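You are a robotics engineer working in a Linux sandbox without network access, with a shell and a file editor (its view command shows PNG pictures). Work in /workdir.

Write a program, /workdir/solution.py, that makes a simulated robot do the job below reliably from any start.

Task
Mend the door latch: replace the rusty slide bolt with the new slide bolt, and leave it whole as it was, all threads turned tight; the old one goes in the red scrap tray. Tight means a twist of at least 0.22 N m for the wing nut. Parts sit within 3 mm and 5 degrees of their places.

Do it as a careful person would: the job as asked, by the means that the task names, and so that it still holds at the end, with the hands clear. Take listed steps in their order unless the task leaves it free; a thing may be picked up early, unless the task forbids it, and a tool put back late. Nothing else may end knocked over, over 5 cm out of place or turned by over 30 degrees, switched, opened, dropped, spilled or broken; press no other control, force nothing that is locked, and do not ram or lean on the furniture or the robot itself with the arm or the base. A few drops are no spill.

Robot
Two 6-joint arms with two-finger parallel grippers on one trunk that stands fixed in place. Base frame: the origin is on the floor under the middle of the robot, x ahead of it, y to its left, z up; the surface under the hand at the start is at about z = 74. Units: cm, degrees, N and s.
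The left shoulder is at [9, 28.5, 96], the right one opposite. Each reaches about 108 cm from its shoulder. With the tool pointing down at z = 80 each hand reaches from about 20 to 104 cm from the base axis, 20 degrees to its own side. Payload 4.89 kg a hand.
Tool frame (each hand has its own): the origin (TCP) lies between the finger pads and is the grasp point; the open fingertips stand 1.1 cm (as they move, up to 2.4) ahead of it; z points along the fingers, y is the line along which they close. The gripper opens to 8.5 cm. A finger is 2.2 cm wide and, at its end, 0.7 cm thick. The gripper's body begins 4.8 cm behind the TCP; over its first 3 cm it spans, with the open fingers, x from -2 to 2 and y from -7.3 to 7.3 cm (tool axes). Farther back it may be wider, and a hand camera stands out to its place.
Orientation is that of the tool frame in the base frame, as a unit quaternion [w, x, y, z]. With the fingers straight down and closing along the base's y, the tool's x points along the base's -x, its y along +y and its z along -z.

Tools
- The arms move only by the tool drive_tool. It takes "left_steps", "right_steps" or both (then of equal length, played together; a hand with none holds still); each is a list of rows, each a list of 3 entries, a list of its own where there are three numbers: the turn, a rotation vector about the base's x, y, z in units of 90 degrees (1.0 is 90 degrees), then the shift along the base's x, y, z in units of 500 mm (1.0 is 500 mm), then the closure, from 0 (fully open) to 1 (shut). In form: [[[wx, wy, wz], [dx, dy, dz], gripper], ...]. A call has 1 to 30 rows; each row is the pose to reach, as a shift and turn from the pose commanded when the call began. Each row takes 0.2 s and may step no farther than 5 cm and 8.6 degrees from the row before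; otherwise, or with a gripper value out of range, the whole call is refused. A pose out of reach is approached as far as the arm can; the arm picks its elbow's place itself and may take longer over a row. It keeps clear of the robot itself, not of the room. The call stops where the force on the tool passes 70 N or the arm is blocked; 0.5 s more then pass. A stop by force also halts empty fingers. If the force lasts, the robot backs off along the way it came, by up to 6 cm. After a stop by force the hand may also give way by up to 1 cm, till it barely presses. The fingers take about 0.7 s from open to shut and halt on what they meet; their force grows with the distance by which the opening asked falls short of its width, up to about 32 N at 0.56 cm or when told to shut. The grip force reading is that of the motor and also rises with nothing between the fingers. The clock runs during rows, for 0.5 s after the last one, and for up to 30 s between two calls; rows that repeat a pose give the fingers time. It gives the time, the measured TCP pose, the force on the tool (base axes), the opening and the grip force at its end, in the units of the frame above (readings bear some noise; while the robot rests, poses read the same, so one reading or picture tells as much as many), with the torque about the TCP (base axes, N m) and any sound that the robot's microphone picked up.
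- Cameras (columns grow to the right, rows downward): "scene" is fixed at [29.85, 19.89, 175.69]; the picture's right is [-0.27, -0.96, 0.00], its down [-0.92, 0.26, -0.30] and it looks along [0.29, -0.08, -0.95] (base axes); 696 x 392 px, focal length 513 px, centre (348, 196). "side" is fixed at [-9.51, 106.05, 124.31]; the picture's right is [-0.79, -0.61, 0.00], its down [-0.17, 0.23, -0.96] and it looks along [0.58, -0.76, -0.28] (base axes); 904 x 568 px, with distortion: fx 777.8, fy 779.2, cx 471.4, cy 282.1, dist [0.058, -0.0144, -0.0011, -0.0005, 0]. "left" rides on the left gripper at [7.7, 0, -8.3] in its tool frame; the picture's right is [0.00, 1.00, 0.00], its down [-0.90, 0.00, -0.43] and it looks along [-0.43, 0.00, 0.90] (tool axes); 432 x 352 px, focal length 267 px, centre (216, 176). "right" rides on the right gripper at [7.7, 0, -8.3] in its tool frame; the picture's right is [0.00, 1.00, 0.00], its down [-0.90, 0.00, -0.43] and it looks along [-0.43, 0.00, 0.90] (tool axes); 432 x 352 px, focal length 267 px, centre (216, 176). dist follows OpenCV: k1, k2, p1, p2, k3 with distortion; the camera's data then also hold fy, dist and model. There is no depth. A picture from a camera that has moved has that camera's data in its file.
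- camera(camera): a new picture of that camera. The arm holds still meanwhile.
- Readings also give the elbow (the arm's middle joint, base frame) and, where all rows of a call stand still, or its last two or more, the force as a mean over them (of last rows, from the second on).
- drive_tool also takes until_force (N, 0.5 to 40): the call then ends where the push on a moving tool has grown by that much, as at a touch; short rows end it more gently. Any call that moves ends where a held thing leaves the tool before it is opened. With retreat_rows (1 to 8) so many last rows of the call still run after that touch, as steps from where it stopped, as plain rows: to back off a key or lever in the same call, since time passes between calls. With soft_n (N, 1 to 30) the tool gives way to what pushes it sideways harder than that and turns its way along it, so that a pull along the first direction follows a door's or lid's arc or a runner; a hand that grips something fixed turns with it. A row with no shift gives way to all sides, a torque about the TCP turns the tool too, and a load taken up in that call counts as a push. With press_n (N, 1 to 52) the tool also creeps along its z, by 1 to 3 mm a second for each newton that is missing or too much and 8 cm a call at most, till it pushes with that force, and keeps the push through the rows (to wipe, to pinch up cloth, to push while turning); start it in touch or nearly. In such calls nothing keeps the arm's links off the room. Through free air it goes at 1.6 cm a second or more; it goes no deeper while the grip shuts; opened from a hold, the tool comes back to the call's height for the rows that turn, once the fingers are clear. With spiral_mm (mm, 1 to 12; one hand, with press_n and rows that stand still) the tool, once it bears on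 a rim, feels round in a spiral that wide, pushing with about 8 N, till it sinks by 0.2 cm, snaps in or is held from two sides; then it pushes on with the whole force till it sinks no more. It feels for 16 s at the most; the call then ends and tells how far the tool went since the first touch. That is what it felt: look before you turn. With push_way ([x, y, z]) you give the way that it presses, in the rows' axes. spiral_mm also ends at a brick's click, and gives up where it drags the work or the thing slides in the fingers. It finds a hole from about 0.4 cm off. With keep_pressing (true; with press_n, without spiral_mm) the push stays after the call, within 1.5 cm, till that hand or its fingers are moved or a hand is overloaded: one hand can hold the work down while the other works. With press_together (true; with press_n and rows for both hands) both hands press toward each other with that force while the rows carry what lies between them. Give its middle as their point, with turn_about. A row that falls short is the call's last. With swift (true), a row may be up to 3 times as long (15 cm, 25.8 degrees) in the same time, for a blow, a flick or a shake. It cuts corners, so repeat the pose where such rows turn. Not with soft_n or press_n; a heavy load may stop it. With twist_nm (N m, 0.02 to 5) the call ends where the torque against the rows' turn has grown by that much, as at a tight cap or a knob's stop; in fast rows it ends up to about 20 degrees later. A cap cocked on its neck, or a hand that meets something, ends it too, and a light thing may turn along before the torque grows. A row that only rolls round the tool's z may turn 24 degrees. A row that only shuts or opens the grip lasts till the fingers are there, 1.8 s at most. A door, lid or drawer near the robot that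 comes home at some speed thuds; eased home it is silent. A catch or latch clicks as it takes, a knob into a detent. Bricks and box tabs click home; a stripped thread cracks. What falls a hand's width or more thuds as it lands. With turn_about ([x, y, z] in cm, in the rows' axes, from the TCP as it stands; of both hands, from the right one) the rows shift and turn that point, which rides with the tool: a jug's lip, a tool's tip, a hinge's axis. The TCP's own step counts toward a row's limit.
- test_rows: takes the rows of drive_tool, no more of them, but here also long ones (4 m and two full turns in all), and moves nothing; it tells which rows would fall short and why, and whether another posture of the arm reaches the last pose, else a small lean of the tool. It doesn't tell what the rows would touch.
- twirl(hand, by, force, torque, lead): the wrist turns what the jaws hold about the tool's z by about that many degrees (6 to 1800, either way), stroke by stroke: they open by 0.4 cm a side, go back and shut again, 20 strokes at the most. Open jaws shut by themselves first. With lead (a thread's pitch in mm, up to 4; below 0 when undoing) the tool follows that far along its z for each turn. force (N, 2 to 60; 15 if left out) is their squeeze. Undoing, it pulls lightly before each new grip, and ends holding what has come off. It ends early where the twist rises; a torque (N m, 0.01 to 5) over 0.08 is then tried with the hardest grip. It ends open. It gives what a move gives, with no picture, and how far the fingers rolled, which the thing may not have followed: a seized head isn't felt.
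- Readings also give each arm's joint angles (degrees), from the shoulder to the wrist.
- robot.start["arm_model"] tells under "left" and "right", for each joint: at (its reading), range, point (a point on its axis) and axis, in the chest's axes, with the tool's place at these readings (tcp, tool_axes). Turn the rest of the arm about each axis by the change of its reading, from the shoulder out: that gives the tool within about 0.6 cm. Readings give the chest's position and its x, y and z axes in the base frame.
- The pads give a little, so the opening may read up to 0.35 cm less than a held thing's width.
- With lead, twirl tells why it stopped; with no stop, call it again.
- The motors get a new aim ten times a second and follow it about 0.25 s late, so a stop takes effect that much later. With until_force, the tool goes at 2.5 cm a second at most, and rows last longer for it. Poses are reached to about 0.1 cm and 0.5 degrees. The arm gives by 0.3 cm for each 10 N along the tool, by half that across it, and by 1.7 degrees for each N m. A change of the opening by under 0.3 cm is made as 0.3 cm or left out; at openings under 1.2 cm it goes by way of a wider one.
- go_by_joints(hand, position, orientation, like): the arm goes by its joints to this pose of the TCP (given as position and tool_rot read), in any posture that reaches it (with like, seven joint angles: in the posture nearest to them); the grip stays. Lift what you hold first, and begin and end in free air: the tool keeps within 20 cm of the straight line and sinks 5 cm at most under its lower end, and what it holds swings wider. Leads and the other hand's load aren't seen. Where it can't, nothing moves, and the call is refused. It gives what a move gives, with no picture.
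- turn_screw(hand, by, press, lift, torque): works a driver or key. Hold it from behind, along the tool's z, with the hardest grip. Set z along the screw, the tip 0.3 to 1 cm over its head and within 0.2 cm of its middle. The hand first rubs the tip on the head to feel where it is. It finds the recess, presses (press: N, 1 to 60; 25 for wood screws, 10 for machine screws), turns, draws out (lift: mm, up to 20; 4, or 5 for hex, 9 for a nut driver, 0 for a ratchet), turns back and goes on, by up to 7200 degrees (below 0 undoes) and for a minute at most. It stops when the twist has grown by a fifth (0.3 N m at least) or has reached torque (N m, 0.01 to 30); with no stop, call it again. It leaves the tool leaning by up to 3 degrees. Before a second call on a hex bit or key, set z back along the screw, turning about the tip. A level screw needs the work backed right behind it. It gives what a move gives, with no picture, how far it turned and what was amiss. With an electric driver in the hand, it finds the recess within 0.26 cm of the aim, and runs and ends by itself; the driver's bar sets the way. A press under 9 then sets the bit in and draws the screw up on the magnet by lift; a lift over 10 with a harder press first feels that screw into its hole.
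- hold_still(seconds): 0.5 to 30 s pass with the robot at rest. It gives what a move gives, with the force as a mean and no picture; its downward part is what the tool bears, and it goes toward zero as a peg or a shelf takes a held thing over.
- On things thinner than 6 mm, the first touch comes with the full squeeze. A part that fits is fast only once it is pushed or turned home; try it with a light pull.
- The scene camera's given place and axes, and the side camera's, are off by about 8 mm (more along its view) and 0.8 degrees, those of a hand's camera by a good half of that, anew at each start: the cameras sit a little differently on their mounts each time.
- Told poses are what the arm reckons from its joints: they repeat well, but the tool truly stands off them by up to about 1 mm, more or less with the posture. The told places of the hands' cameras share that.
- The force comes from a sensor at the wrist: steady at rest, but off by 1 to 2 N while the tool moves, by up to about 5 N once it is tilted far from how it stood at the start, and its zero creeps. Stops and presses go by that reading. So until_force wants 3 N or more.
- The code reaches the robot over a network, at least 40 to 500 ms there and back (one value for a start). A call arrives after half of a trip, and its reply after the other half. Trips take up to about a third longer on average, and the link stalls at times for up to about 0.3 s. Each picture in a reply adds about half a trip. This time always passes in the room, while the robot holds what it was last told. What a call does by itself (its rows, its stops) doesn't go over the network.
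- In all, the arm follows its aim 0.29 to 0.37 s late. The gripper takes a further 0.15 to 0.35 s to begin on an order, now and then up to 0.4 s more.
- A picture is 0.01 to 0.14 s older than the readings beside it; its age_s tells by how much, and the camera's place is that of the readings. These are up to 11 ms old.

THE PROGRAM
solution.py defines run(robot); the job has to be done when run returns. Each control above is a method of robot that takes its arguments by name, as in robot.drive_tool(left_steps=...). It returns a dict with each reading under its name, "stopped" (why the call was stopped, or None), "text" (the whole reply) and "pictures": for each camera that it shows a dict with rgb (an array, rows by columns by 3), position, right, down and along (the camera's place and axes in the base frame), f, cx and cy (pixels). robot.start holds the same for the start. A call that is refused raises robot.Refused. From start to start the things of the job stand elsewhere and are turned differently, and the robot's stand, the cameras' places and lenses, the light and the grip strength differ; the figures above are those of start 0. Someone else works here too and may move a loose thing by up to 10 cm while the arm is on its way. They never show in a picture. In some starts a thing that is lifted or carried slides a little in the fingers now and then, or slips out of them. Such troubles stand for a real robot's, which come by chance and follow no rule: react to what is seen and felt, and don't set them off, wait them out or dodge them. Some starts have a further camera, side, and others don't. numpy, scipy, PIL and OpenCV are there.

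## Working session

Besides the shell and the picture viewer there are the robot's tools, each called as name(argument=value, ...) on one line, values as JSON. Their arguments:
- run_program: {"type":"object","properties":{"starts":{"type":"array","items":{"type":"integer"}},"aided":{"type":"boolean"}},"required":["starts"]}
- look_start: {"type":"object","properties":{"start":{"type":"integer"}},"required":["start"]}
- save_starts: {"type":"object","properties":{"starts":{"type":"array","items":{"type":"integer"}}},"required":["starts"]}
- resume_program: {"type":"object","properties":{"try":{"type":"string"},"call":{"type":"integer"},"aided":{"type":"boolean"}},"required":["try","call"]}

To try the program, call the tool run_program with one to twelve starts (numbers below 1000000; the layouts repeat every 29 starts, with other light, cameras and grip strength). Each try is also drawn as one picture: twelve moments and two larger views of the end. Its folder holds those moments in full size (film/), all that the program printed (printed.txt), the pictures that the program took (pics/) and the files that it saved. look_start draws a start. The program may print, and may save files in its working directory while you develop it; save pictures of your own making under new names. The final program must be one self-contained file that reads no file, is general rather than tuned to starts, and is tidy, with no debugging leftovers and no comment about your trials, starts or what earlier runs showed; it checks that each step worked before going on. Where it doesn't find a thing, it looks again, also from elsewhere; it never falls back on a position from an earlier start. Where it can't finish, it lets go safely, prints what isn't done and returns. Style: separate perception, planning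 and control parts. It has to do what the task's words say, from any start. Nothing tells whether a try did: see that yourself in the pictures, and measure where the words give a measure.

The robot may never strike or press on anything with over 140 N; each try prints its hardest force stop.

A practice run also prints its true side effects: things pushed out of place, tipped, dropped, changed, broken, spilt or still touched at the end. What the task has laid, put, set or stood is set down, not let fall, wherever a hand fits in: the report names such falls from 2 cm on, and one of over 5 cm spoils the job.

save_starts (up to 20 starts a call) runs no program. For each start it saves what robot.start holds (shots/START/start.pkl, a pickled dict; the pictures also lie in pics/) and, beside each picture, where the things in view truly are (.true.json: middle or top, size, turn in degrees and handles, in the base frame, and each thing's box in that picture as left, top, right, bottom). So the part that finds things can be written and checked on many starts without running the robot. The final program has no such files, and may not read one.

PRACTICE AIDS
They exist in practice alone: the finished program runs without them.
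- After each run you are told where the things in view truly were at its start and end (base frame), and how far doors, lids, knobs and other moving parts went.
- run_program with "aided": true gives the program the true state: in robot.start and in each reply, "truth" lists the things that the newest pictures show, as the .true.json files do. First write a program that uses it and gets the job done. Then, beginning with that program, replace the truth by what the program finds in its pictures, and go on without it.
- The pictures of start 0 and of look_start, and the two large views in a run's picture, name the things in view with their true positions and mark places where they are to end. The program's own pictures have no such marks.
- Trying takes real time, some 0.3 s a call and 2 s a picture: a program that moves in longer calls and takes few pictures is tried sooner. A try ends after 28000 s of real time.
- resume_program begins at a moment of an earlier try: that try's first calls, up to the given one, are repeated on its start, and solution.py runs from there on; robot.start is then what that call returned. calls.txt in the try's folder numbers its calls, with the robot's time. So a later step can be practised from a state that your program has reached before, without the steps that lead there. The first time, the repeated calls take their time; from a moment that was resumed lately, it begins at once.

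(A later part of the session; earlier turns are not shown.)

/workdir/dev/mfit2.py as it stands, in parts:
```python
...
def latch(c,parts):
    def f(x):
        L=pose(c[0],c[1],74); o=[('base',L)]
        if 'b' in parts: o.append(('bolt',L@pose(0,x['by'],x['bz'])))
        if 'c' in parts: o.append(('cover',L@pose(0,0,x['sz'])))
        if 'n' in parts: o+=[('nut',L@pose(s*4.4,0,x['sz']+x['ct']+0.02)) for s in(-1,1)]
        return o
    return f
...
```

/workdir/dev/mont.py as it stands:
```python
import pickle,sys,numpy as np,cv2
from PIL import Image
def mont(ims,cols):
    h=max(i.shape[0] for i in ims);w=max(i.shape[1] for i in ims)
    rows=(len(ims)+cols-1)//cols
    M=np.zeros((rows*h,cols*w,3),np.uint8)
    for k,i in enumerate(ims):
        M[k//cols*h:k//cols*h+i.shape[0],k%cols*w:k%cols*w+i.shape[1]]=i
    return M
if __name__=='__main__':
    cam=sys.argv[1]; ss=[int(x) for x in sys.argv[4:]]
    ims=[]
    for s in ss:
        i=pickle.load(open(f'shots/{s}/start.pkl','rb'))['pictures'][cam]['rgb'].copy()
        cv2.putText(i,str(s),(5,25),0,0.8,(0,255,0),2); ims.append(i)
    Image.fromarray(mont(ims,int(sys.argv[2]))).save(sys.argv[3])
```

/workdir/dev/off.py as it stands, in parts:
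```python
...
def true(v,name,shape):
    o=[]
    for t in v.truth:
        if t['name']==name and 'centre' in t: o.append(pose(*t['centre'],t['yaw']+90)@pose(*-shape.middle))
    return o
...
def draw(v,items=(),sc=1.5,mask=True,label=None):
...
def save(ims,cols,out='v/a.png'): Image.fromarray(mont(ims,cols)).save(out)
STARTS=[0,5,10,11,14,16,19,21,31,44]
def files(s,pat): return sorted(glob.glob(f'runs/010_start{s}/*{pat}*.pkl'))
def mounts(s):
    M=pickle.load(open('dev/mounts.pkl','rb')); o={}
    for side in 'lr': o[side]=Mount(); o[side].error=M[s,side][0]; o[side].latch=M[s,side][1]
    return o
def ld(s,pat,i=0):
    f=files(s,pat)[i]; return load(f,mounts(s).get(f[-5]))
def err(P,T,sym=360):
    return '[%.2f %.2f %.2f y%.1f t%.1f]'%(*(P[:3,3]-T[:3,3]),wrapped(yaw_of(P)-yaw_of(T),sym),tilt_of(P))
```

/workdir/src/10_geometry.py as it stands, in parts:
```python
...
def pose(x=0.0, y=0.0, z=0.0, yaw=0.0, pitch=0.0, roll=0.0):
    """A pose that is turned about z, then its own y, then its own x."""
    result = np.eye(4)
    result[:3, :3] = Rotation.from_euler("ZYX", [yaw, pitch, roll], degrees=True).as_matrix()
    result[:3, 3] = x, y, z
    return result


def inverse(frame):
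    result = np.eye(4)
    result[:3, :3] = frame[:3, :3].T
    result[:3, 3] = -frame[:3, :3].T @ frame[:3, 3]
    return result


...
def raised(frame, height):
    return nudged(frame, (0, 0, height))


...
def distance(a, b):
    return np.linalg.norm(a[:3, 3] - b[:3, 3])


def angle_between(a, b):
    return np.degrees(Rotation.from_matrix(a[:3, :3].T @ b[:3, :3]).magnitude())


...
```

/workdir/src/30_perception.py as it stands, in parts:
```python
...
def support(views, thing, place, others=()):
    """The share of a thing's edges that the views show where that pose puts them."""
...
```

View /workdir/v/a.png

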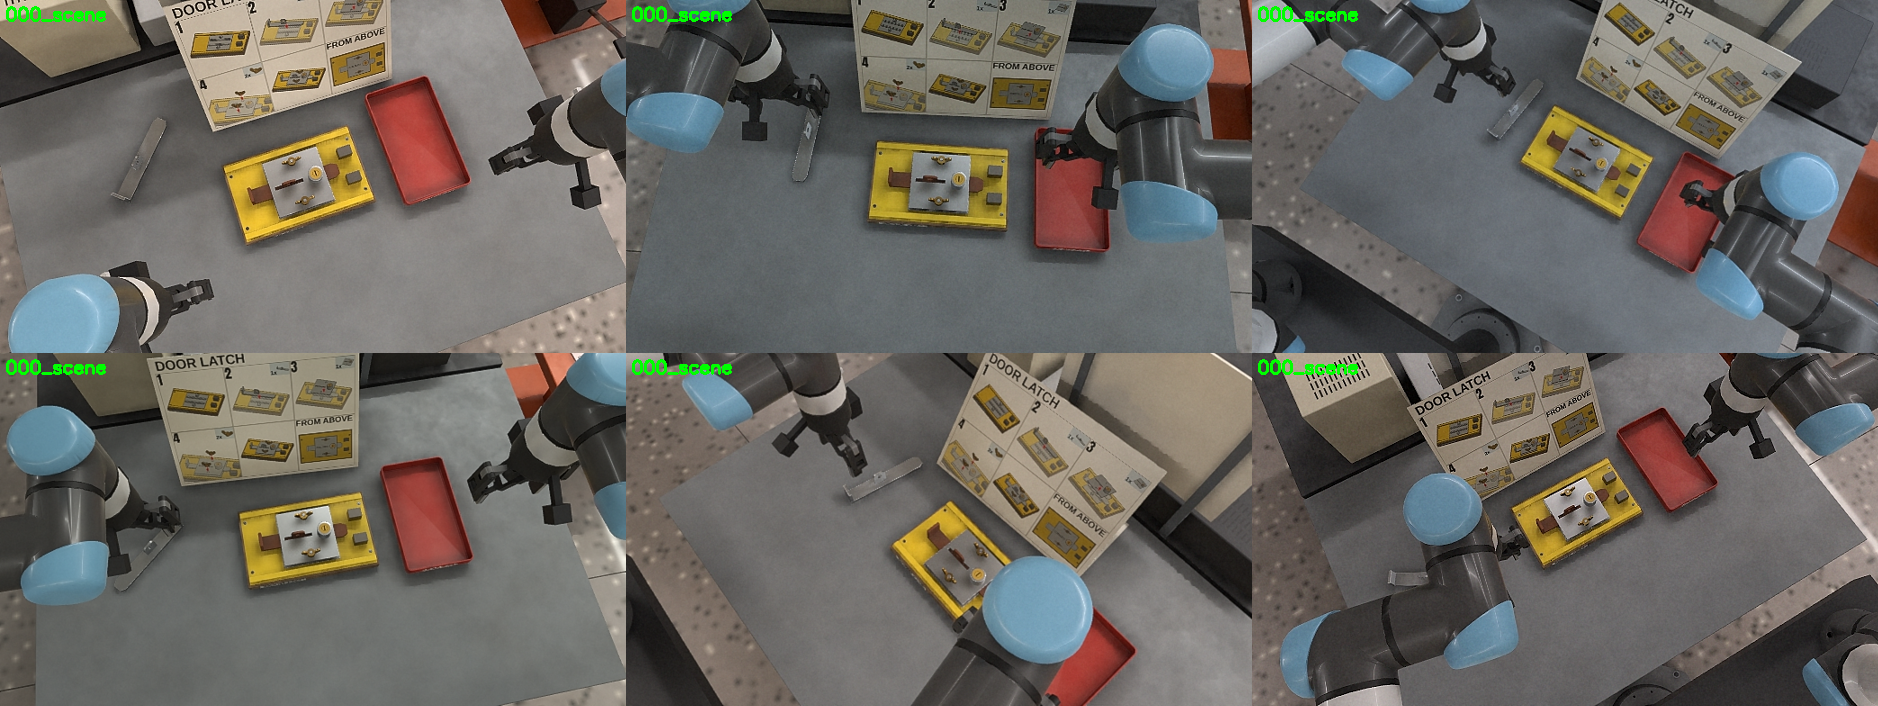

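View /workdir/v/b.png

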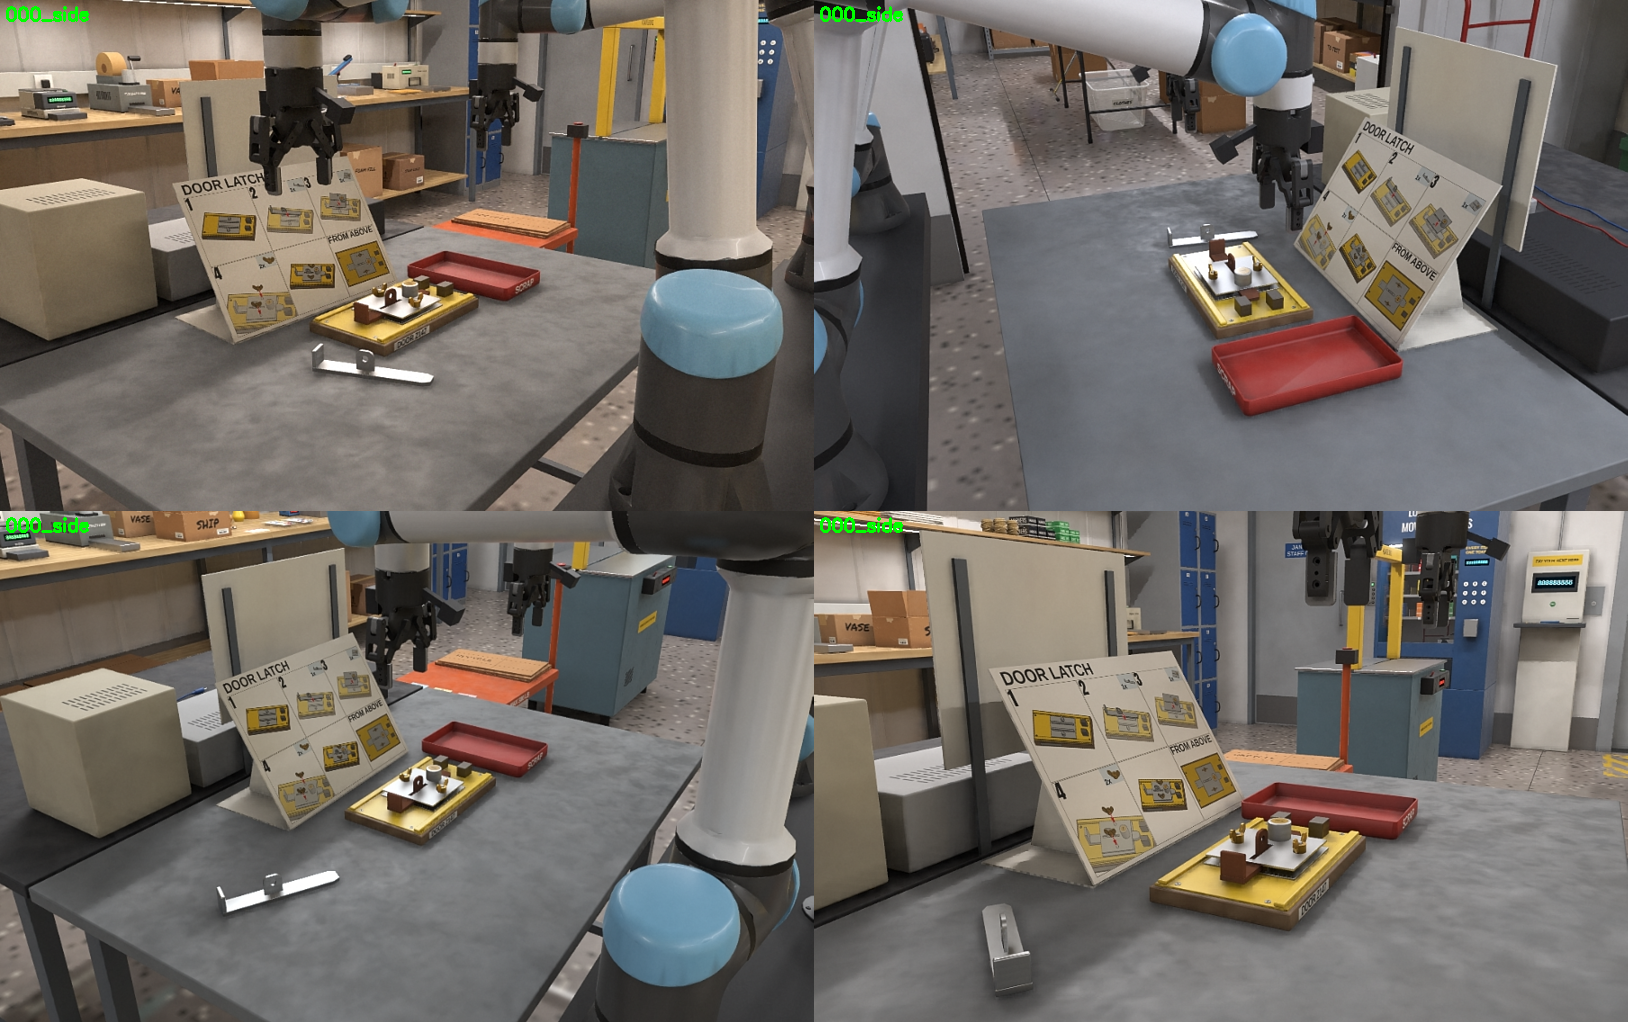

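```bash
cd /workdir; cat > /tmp/t1.py <<'E'
exec(open('dev/off.py').read())
import copy
def rel(P,B): return inverse(B)@P
for name,pat,pre,attr,grasp,play in (('latch cover','coverover',('covergrip',1),'cover',pose(0,-3.75,2.9),(.3,.15,.6,2,3,4)),('new slide bolt','newover',('newgrip',0),'new_bolt',pose(0,1.34,4.4,90),(.1,.1,.6,3,1,1)),('wing nut','nutover',('nutgrip',0),'nut',pose(0,0,2.72,90),(.1,.08,.6,4,1,6))):
  print(name)
  for s in STARTS:
    for i,f in enumerate(files(s,pat)):
        k=Kit(); v=ld(s,pat,i); th=k.nuts[0] if attr=='nut' else getattr(k,attr)
        M=mounts(s)[f[-5]]; k.board.pose=M.latch
        T=true(v,name,th.shape)
        if not T: print(s,'none'); continue
        T=min(T,key=lambda t:distance(t,v.hand))
        if distance(T,v.hand)>6: print(s,'not held'); continue
        v0=ld(s,'high',0); c=true(v0,'latch cover',k.cover.shape)[0]; Bt=pose(c[0,3],c[1,3],74)
        st=min([v.hand@inverse(grasp),v.hand@inverse(grasp)@pose(yaw=180)],key=lambda p:angle_between(p,T)) if attr!='cover' else v.hand@inverse(grasp)
        if attr=='new_bolt' and angle_between(v.hand@inverse(grasp),T)>90: st=v.hand@inverse(pose(0,1.34,4.4,-90))
        best=max((fit([v],th,raised(st,dz),[k.board],play,(5,3,2,2)) for dz in (0,-.4,-.8)),key=lambda p:support([v],th,p,[k.board]))
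        th.pose=best
        oth=[th]
        if attr!='new_bolt': k.new_bolt.pose=M.latch@pose(0,.77,2.6); oth.append(k.new_bolt)
        if attr=='nut': k.cover.pose=M.latch@pose(0,0,3.4); oth.append(k.cover)
        B=fit([v],k.board,M.latch,oth,(.1,.1,1e-4,1e-4,1e-4,.5),(3,2,2))
        print(s,f[-5],'slide %.2f'%(T[2,3]-st[2,3]),'start',err(rel(st,M.latch),rel(T,Bt)),'fit',err(rel(best,M.latch),rel(T,Bt)),'both',err(rel(best,B),rel(T,Bt)),'B',err(B,M.latch),'sup %.2f %.2f'%(support([v],th,best,[k.board]),support([v],k.board,B,oth)))
E
python /tmp/t1.py
```

```text
latch cover
0 l slide 0.04 start [0.01 -0.09 -0.04 y-0.5 t0.3] fit [-0.02 0.06 0.05 y0.0 t0.2] both [-0.00 0.10 0.05 y0.0 t0.2] B [-0.02 -0.04 0.00 y-0.0 t0.0] sup 0.62 0.65
5 r slide -0.03 start [0.06 -0.04 0.03 y0.1 t0.2] fit [-0.05 0.07 0.04 y0.2 t0.3] both [0.01 0.11 0.04 y0.1 t0.3] B [-0.06 -0.04 -0.00 y0.1 t0.0] sup 0.56 0.61
10 r slide -0.26 start [0.24 -0.03 0.26 y-3.4 t0.1] fit [0.40 0.08 0.02 y-3.0 t1.1] both [0.42 0.12 0.02 y-3.0 t1.1] B [-0.03 -0.04 -0.00 y0.0 t0.0] sup 0.26 0.58
11 l slide -0.01 start [-0.09 -0.00 0.01 y-0.1 t0.2] fit [0.00 -0.02 0.03 y-0.1 t0.4] both [0.03 0.04 0.03 y-0.2 t0.4] B [-0.03 -0.06 0.00 y0.1 t0.0] sup 0.66 0.64
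14 r slide 0.02 start [-0.05 -0.04 -0.02 y0.8 t0.0] fit [-0.03 -0.00 0.01 y0.1 t0.1] both [-0.04 0.06 0.01 y0.1 t0.1] B [0.01 -0.06 -0.00 y0.1 t0.0] sup 0.64 0.67
16 l slide 0.02 start [-0.16 0.10 -0.02 y-0.3 t0.3] fit [-0.05 0.06 0.04 y0.3 t0.2] both [-0.01 -0.03 0.04 y0.2 t0.2] B [-0.03 0.09 -0.00 y0.0 t0.0] sup 0.62 0.65
19 l slide -0.12 start [-0.04 -0.05 0.12 y-0.1 t0.4] fit [-0.02 0.04 0.03 y0.2 t0.3] both [-0.01 0.09 0.03 y0.2 t0.3] B [-0.02 -0.05 -0.00 y0.0 t0.0] sup 0.55 0.59
21 not held
31 l slide -0.04 start [-0.12 0.07 0.04 y0.5 t0.1] fit [0.07 0.10 0.08 y-0.1 t0.4] both [0.05 0.14 0.08 y-0.1 t0.4] B [0.01 -0.04 0.00 y0.0 t0.0] sup 0.64 0.63
44 r slide -0.02 start [0.11 -0.03 0.02 y-0.0 t0.5] fit [0.03 0.00 0.05 y0.2 t0.4] both [0.04 0.06 0.05 y0.2 t0.4] B [-0.01 -0.06 0.00 y-0.0 t0.0] sup 0.71 0.63
new slide bolt
0 l slide 0.08 start [0.05 -0.15 -0.08 y-0.9 t0.4] fit [0.07 -0.14 0.21 y-0.4 t0.2] both [0.07 -0.10 0.21 y-0.4 t0.2] B [-0.00 -0.04 0.00 y-0.0 t0.0] sup 0.81 0.53
5 l slide -0.03 start [0.03 -0.17 0.03 y0.3 t0.2] fit [-0.03 -0.10 0.05 y0.1 t0.6] both [0.01 -0.22 0.05 y0.3 t0.6] B [-0.04 0.12 -0.00 y-0.2 t0.0] sup 0.70 0.59
10 l slide 0.04 start [0.12 -0.07 -0.04 y0.2 t0.2] fit [0.05 0.00 0.01 y0.0 t1.1] both [0.05 -0.08 0.01 y0.1 t1.1] B [-0.00 0.08 -0.00 y-0.0 t0.0] sup 0.83 0.45
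11 l slide -0.02 start [-0.08 -0.03 0.02 y0.4 t0.3] fit [-0.04 0.14 -0.17 y0.3 t2.9] both [-0.04 -0.00 -0.17 y0.4 t2.9] B [0.00 0.14 0.00 y-0.0 t0.0] sup 0.78 0.64
14 not held
16 not held
19 l slide 0.00 start [0.04 -0.13 -0.00 y0.2 t0.1] fit [-0.01 0.02 -0.09 y0.4 t2.5] both [0.03 -0.13 -0.09 y0.5 t2.5] B [-0.04 0.15 -0.00 y-0.1 t0.0] sup 0.67 0.52
21 l slide 0.05 start [-0.05 -0.12 -0.05 y0.0 t0.2] fit [-0.02 -0.11 0.09 y-0.1 t0.7] both [0.02 -0.22 0.09 y0.0 t0.7] B [-0.04 0.11 -0.00 y-0.1 t0.0] sup 0.73 0.61
31 l slide 0.06 start [-0.04 -0.00 -0.06 y0.3 t0.2] fit [0.05 -0.03 0.08 y0.1 t0.4] both [0.04 -0.01 0.08 y0.2 t0.4] B [0.01 -0.02 0.00 y-0.1 t0.0] sup 0.82 0.55
44 l slide 0.09 start [0.06 -0.24 -0.09 y-0.6 t0.3] fit [-0.01 -0.08 0.03 y-0.2 t0.5] both [0.00 -0.22 0.03 y-0.1 t0.5] B [-0.02 0.13 0.00 y-0.1 t0.0] sup 0.76 0.55
wing nut
0 l slide 0.06 start [0.01 -0.09 -0.06 y-0.2 t0.5] fit [0.04 -0.07 0.17 y-0.8 t0.3] both [0.03 -0.08 0.17 y-0.8 t0.3] B [0.02 0.01 -0.00 y0.1 t0.0] sup 0.63 0.37
0 l slide 0.01 start [-0.03 -0.14 -0.01 y-0.4 t0.2] fit [-0.03 -0.14 0.30 y-0.3 t0.9] both [-0.01 -0.11 0.30 y-0.2 t0.9] B [-0.01 -0.04 0.00 y-0.0 t0.0] sup 0.58 0.37
5 r slide 0.04 start [0.08 0.05 -0.04 y-0.5 t0.1] fit [0.02 0.05 0.03 y0.2 t0.3] both [-0.02 0.15 0.03 y0.3 t0.3] B [0.04 -0.11 0.00 y-0.1 t0.0] sup 0.61 0.50
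5 r slide 0.03 start [0.01 -0.05 -0.03 y0.0 t0.3] fit [-0.04 -0.06 0.12 y0.2 t1.1] both [-0.01 0.00 0.12 y0.2 t1.1] B [-0.03 -0.07 -0.00 y0.0 t0.0] sup 0.65 0.45
10 r slide 0.01 start [0.09 0.06 -0.01 y-0.6 t0.3] fit [0.04 0.06 0.02 y-0.5 t0.3] both [-0.00 0.07 0.02 y-0.5 t0.3] B [0.04 -0.02 0.00 y-0.1 t0.0] sup 0.63 0.43
10 r slide 0.01 start [0.08 -0.10 -0.01 y2.2 t0.2] fit [0.06 -0.10 0.23 y-0.1 t0.3] both [0.07 -0.02 0.23 y-0.2 t0.3] B [-0.01 -0.08 0.00 y0.1 t0.0] sup 0.63 0.54
11 l slide -0.00 start [-0.06 0.04 0.00 y0.1 t0.2] fit [-0.00 0.05 0.03 y0.1 t0.3] both [-0.03 0.18 0.03 y-0.0 t0.3] B [0.02 -0.13 -0.00 y0.1 t0.0] sup 0.69 0.54
11 l slide -0.02 start [-0.07 0.20 0.02 y-0.0 t0.2] fit [0.02 0.18 -0.00 y0.2 t0.1] both [0.04 0.21 -0.00 y-0.0 t0.1] B [-0.02 -0.05 0.00 y0.2 t0.0] sup 0.66 0.55
14 r slide 0.01 start [0.05 0.05 -0.01 y-0.7 t0.1] fit [0.01 0.05 0.02 y-1.0 t0.4] both [-0.03 0.09 0.02 y-1.0 t0.4] B [0.03 -0.04 -0.00 y-0.0 t0.0] sup 0.66 0.66
14 r slide 0.02 start [0.08 0.08 -0.02 y3.7 t0.4] fit [0.04 0.06 0.04 y0.4 t0.8] both [0.04 0.09 0.04 y0.4 t0.8] B [-0.01 -0.02 -0.00 y-0.0 t0.0] sup 0.66 0.62
16 l slide -0.08 start [0.02 0.07 0.08 y-0.2 t0.3] fit [-0.01 0.06 0.18 y-0.7 t0.5] both [-0.03 0.07 0.18 y-0.5 t0.5] B [0.02 -0.02 0.00 y-0.1 t0.0] sup 0.70 0.63
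16 l slide 0.02 start [-0.02 -0.04 -0.02 y-0.2 t0.2] fit [-0.03 -0.04 0.24 y0.1 t0.5] both [-0.01 0.00 0.24 y0.1 t0.5] B [-0.02 -0.04 -0.00 y0.1 t0.0] sup 0.64 0.66
19 l slide -0.10 start [-0.01 0.12 0.10 y-0.6 t0.3] fit [-0.06 0.11 0.03 y-0.4 t0.1] both [-0.07 0.17 0.03 y-0.2 t0.1] B [0.02 -0.08 0.00 y-0.2 t0.0] sup 0.59 0.67
19 l slide -0.01 start [0.09 0.08 0.01 y1.0 t1.0] fit [0.04 0.08 0.11 y0.2 t1.0] both [0.07 0.14 0.11 y0.2 t1.0] B [-0.02 -0.06 -0.00 y0.0 t0.0] sup 0.56 0.52
21 not held
21 l slide -1.30 start [0.35 0.21 1.30 y1.2 t0.3] fit [0.34 0.25 1.33 y1.2 t1.7] both [0.36 0.36 1.33 y1.2 t1.7] B [-0.01 -0.11 -0.00 y0.0 t0.0] sup 0.16 0.68
31 l slide -0.00 start [-0.09 0.04 0.00 y0.1 t0.1] fit [-0.02 0.02 0.12 y0.3 t0.7] both [-0.05 0.11 0.12 y0.3 t0.7] B [0.03 -0.09 -0.00 y-0.0 t0.0] sup 0.70 0.48
31 l slide -0.02 start [-0.03 0.04 0.02 y0.3 t0.4] fit [0.07 0.03 0.21 y0.2 t0.5] both [0.07 0.12 0.21 y0.1 t0.5] B [-0.00 -0.08 0.00 y0.0 t0.0] sup 0.70 0.54
44 r slide -0.13 start [0.03 0.07 0.13 y0.3 t0.3] fit [0.03 0.06 -0.00 y-0.3 t0.1] both [0.01 0.19 -0.00 y-0.5 t0.1] B [0.02 -0.11 -0.00 y0.2 t0.0] sup 0.69 0.52
44 r slide -0.03 start [0.08 0.09 0.03 y-0.1 t0.2] fit [0.05 0.08 0.10 y-0.2 t0.7] both [0.07 0.10 0.10 y-0.4 t0.7] B [-0.02 -0.04 0.00 y0.2 t0.0] sup 0.69 0.54
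```

```bash
cd /workdir; cat > /tmp/t2.py <<'E'
exec(open('dev/off.py').read())
ims=[]
for s,pat,i in ((11,'nutover',0),(44,'newover',0),(44,'coverover',0),(19,'newover',0)):
    k=Kit(); v=ld(s,pat,i); M=mounts(s)[v.name[-5]]
    th=k.shut_latch if pat=='nutover' else k.board
    ims.append(draw(v,[(th,M.latch)],sc=2.2,mask=False))
save(ims,2)
E
python /tmp/t2.py
```

```text
(no output)
```

View /workdir/v/a.png

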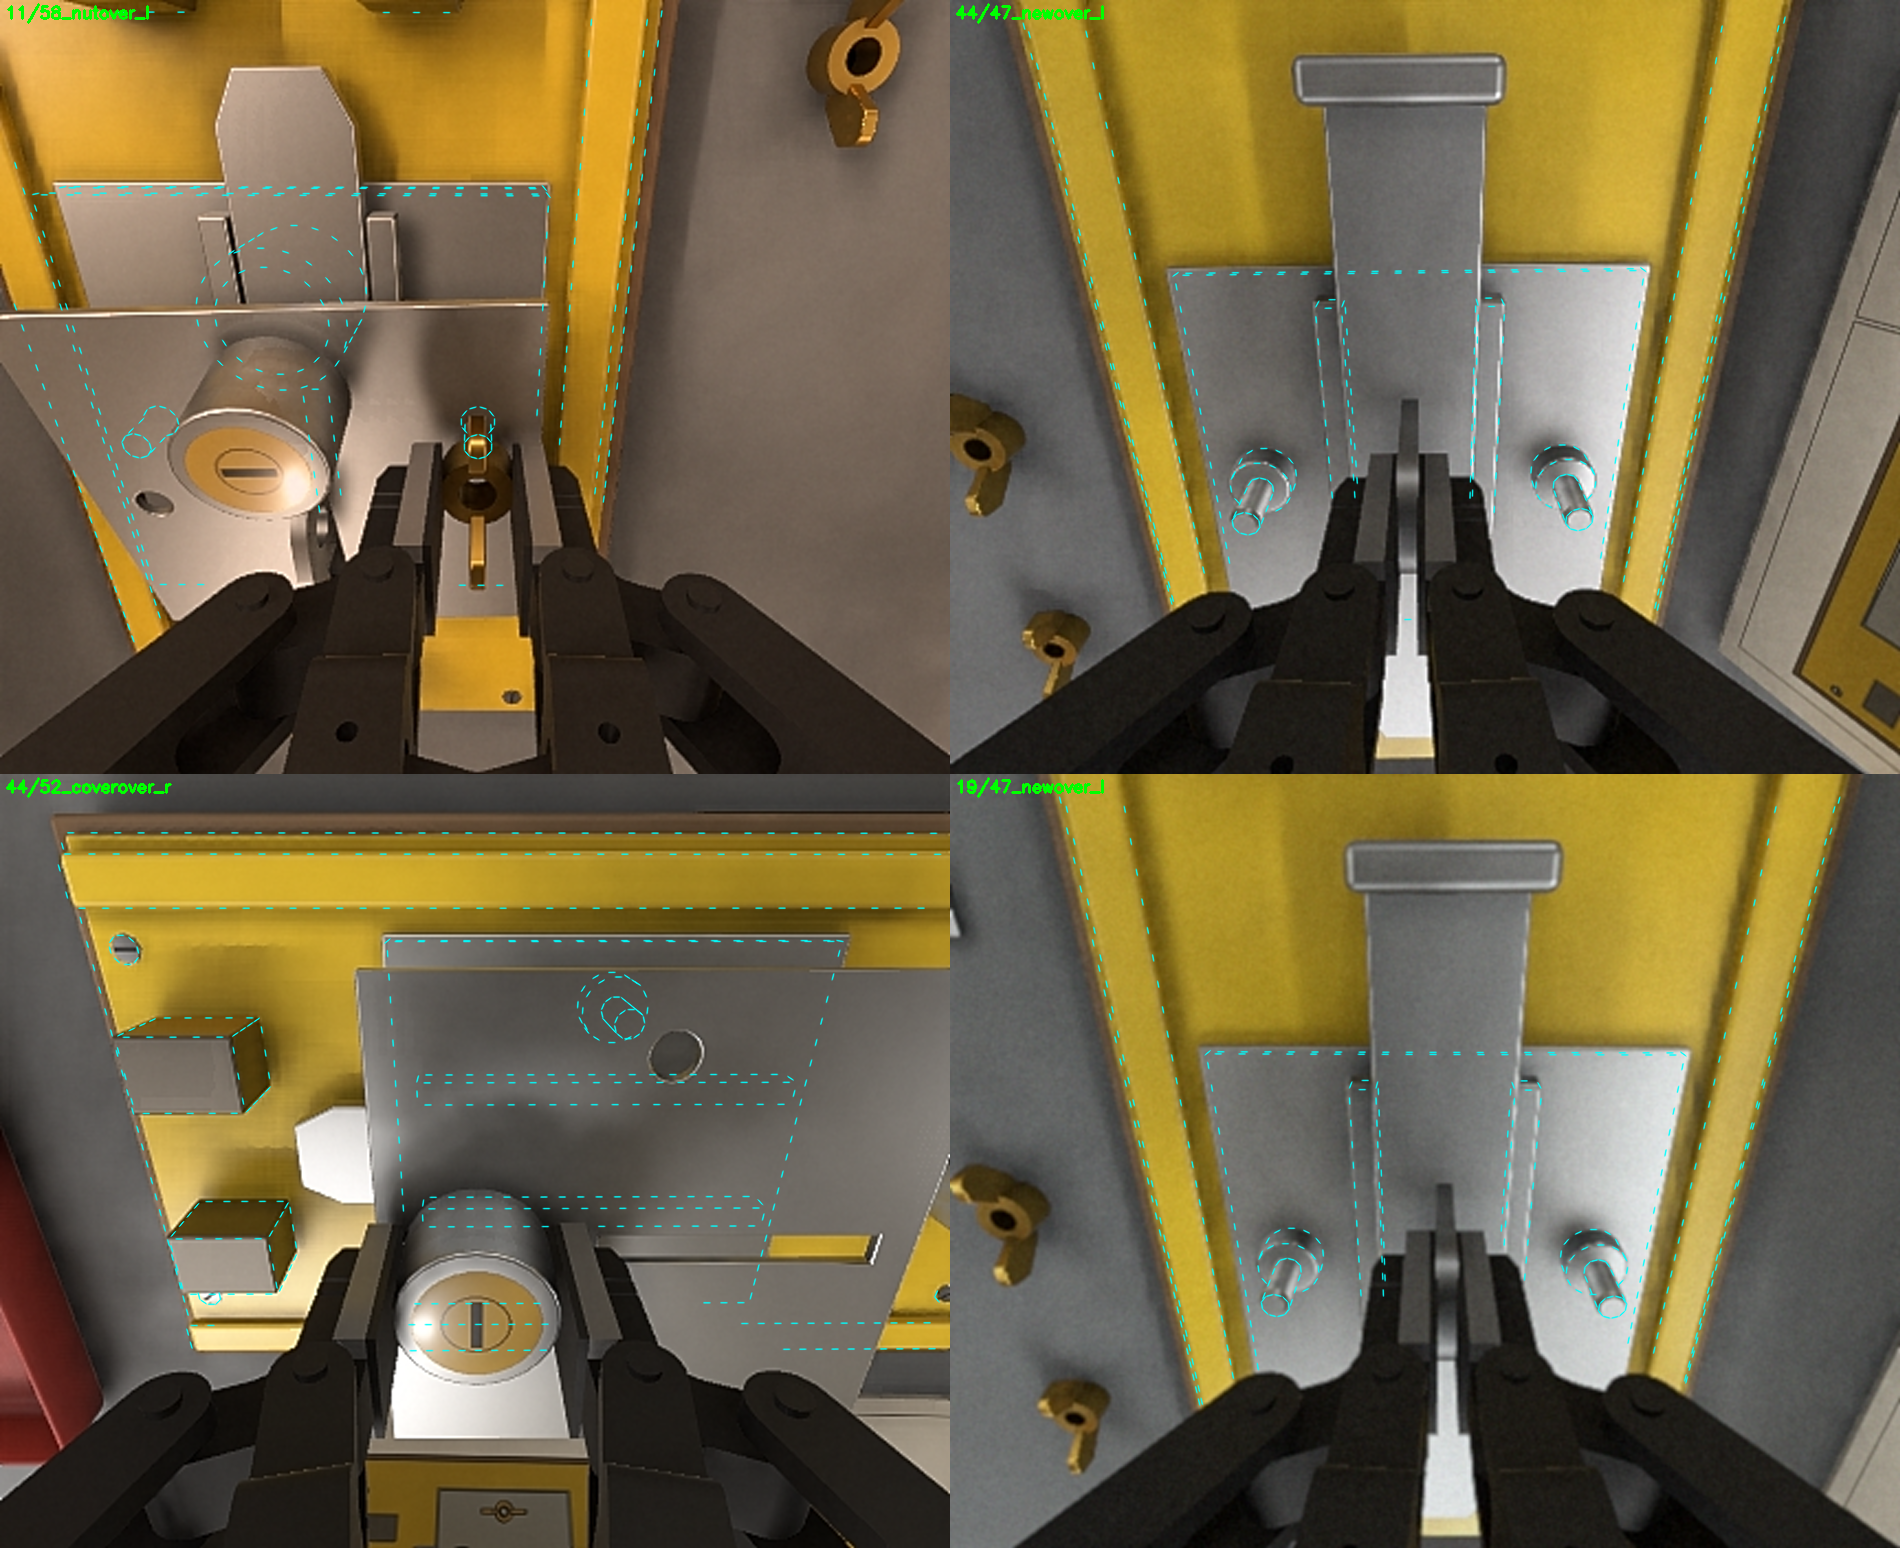

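```bash
cd /workdir; cat dev/mfit2.py | head -80; cat > /tmp/t3.py <<'E'
exec(open('dev/off.py').read())
ims=[]
for s,pat,i,box_ in ((44,'coverover',0,(10,5,150,135)),(44,'coverover',0,(30,160,170,290)),(11,'empty',1,(290,10,430,140)),(11,'empty',1,(140,60,280,190)),(19,'empty',2,(60,60,200,190)),(0,'empty',3,(230,80,370,210))):
    v=ld(s,pat,i); x0,y0,x1,y1=box_
    ims.append(cv2.resize(v.rgb.astype(np.uint8)[y0:y1,x0:x1],None,fx=4.6,fy=4.6,interpolation=cv2.INTER_CUBIC))
save(ims,3)
E
python /tmp/t3.py
```

```text
exec(open('dev/mfit.py').read())
import os,json
# scenes: (view, [(shape name, pose key)])
X={}   # extra parameters
S=[]
def addmount(k):
    for n in 'xyzabc': X.setdefault('m'+k+n,0.0)
def mount(k,x): return pose(x['m'+k+'x'],x['m'+k+'y'],x['m'+k+'z'],x['m'+k+'a']*5,x['m'+k+'b']*5,x['m'+k+'c']*5)
def latch(c,parts):
    def f(x):
        L=pose(c[0],c[1],74); o=[('base',L)]
        if 'b' in parts: o.append(('bolt',L@pose(0,x['by'],x['bz'])))
        if 'c' in parts: o.append(('cover',L@pose(0,0,x['sz'])))
        if 'n' in parts: o+=[('nut',L@pose(s*4.4,0,x['sz']+x['ct']+0.02)) for s in(-1,1)]
        return o
    return f
X['by']=0.8
addmount('A')
for i in range(10): S.append((V(f'runs/004_start0/e{i}.pkl','A'),latch((69.5,10),'bcn')))
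X.update(nbx=57.8,nby=30.5,nba=-69/5)
for i in range(10,14): S.append((V(f'runs/004_start0/e{i}.pkl','A'),lambda x:[('bolt',pose(x['nbx'],x['nby'],74,x['nba']*5))]))
for f in sorted(glob.glob('runs/010_start0/*empty*')): S.append((V(f,'A'),latch((69.5,10),'')))
S.append((V('runs/010_start0/26_nonuts_l.pkl','A'),latch((69.5,10),'bc')))
X.update(cvx=41.5,cvy=10.3,cva=0)
for n in('30_coverlaid_l','50_coverfind_l'): S.append((V(f'runs/010_start0/{n}.pkl','A'),lambda x:[('cover',pose(x['cvx'],x['cvy'],74,x['cva']*5))]))
x={**D,**X}
if os.path.exists('dev/dims.json'): x.update(json.load(open('dev/dims.json')))
def draw(ids,out,sc=2.2,cols=2):
    M=models(x); ims=[]
    for i in ids:
        v,f=S[i]; T=v.T0@mount(v.key,x); B=[(M[n],P) for n,P in f(x)]
        im=cv2.resize(v.rgb,None,fx=sc,fy=sc,interpolation=cv2.INTER_CUBIC)
        for sh,P in B:
            idx=visible(v,T,sh,P,B); W=transform(P,sh.points[idx]); t=sh.tangents[idx]@P[:3,:3].T*0.07
            for a,b in zip(v.proj(T,W-t),v.proj(T,W+t)): cv2.line(im,tuple((((a+.5)*sc-.5)*16).astype(int)),tuple((((b+.5)*sc-.5)*16).astype(int)),(0,80,255),1,cv2.LINE_AA,4)
        ims.append(im)
    Image.fromarray(mont(ims,cols)).save(out)
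def fit(keys,reaches,only=None):
    for reach in reaches:
        M=models(x); obs=[]
        for v,f in S:
            T=v.T0@mount(v.key,x); BB=f(x); B=[(M[n],P) for n,P in BB]
            for bi,(sh,P) in enumerate(B):
                if only and BB[bi][0] not in only: continue
                idx=visible(v,T,sh,P,B)
                if not len(idx): continue
                W=transform(P,sh.points[idx]); uv=v.proj(T,W); t=v.proj(T,W+sh.tangents[idx]@P[:3,:3].T*0.01)-uv; t/=np.linalg.norm(t,axis=1)[:,None]; n=t[:,::-1]*(1,-1)
                off,w=v.meas(uv,n,reach); obs.append((v,f,bi,idx,n,uv+off[:,None]*n,w*sh.weights[idx]))
        def res(y):
            M2=models_fixed(y); o=[]
            for v,f,bi,idx,n,tg,w in obs:
                nm,P=f(y)[bi]; o.append(((v.proj(v.T0@mount(v.key,y),transform(P,M2[nm][idx]))-tg)*n).sum(1))
            return np.concatenate(o)
        def models_fixed(y):
            if all(y[k]==x[k] for k in D): return {k:m.points for k,m in M.items()}
            M2=models(y); return {k:(M2[k].points if len(M2[k].points)==len(M[k].points) else M[k].points) for k in M}
        r=res(x); w0=np.concatenate([o[-1] for o in obs])
        J=np.array([(res({**x,k:x[k]+1e-4})-r)/1e-4 for k in keys]).T
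        d=np.zeros(len(keys))
        for it in range(5):
            e=r+J@d; w=w0/(1+(e/max(0.6,reach/5))**2)
            d=-np.linalg.solve(J.T@(J*w[:,None])+np.eye(len(keys))*10,J.T@(w*r))
        for k,dd in zip(keys,d): x[k]+=dd
        print(reach,'med',np.median(np.abs((r+J@d)[w0>.3])).round(3),len(r))
    json.dump(x,open('dev/dims.json','w'))

MK=[k for k in X if k[0]=='m']
```

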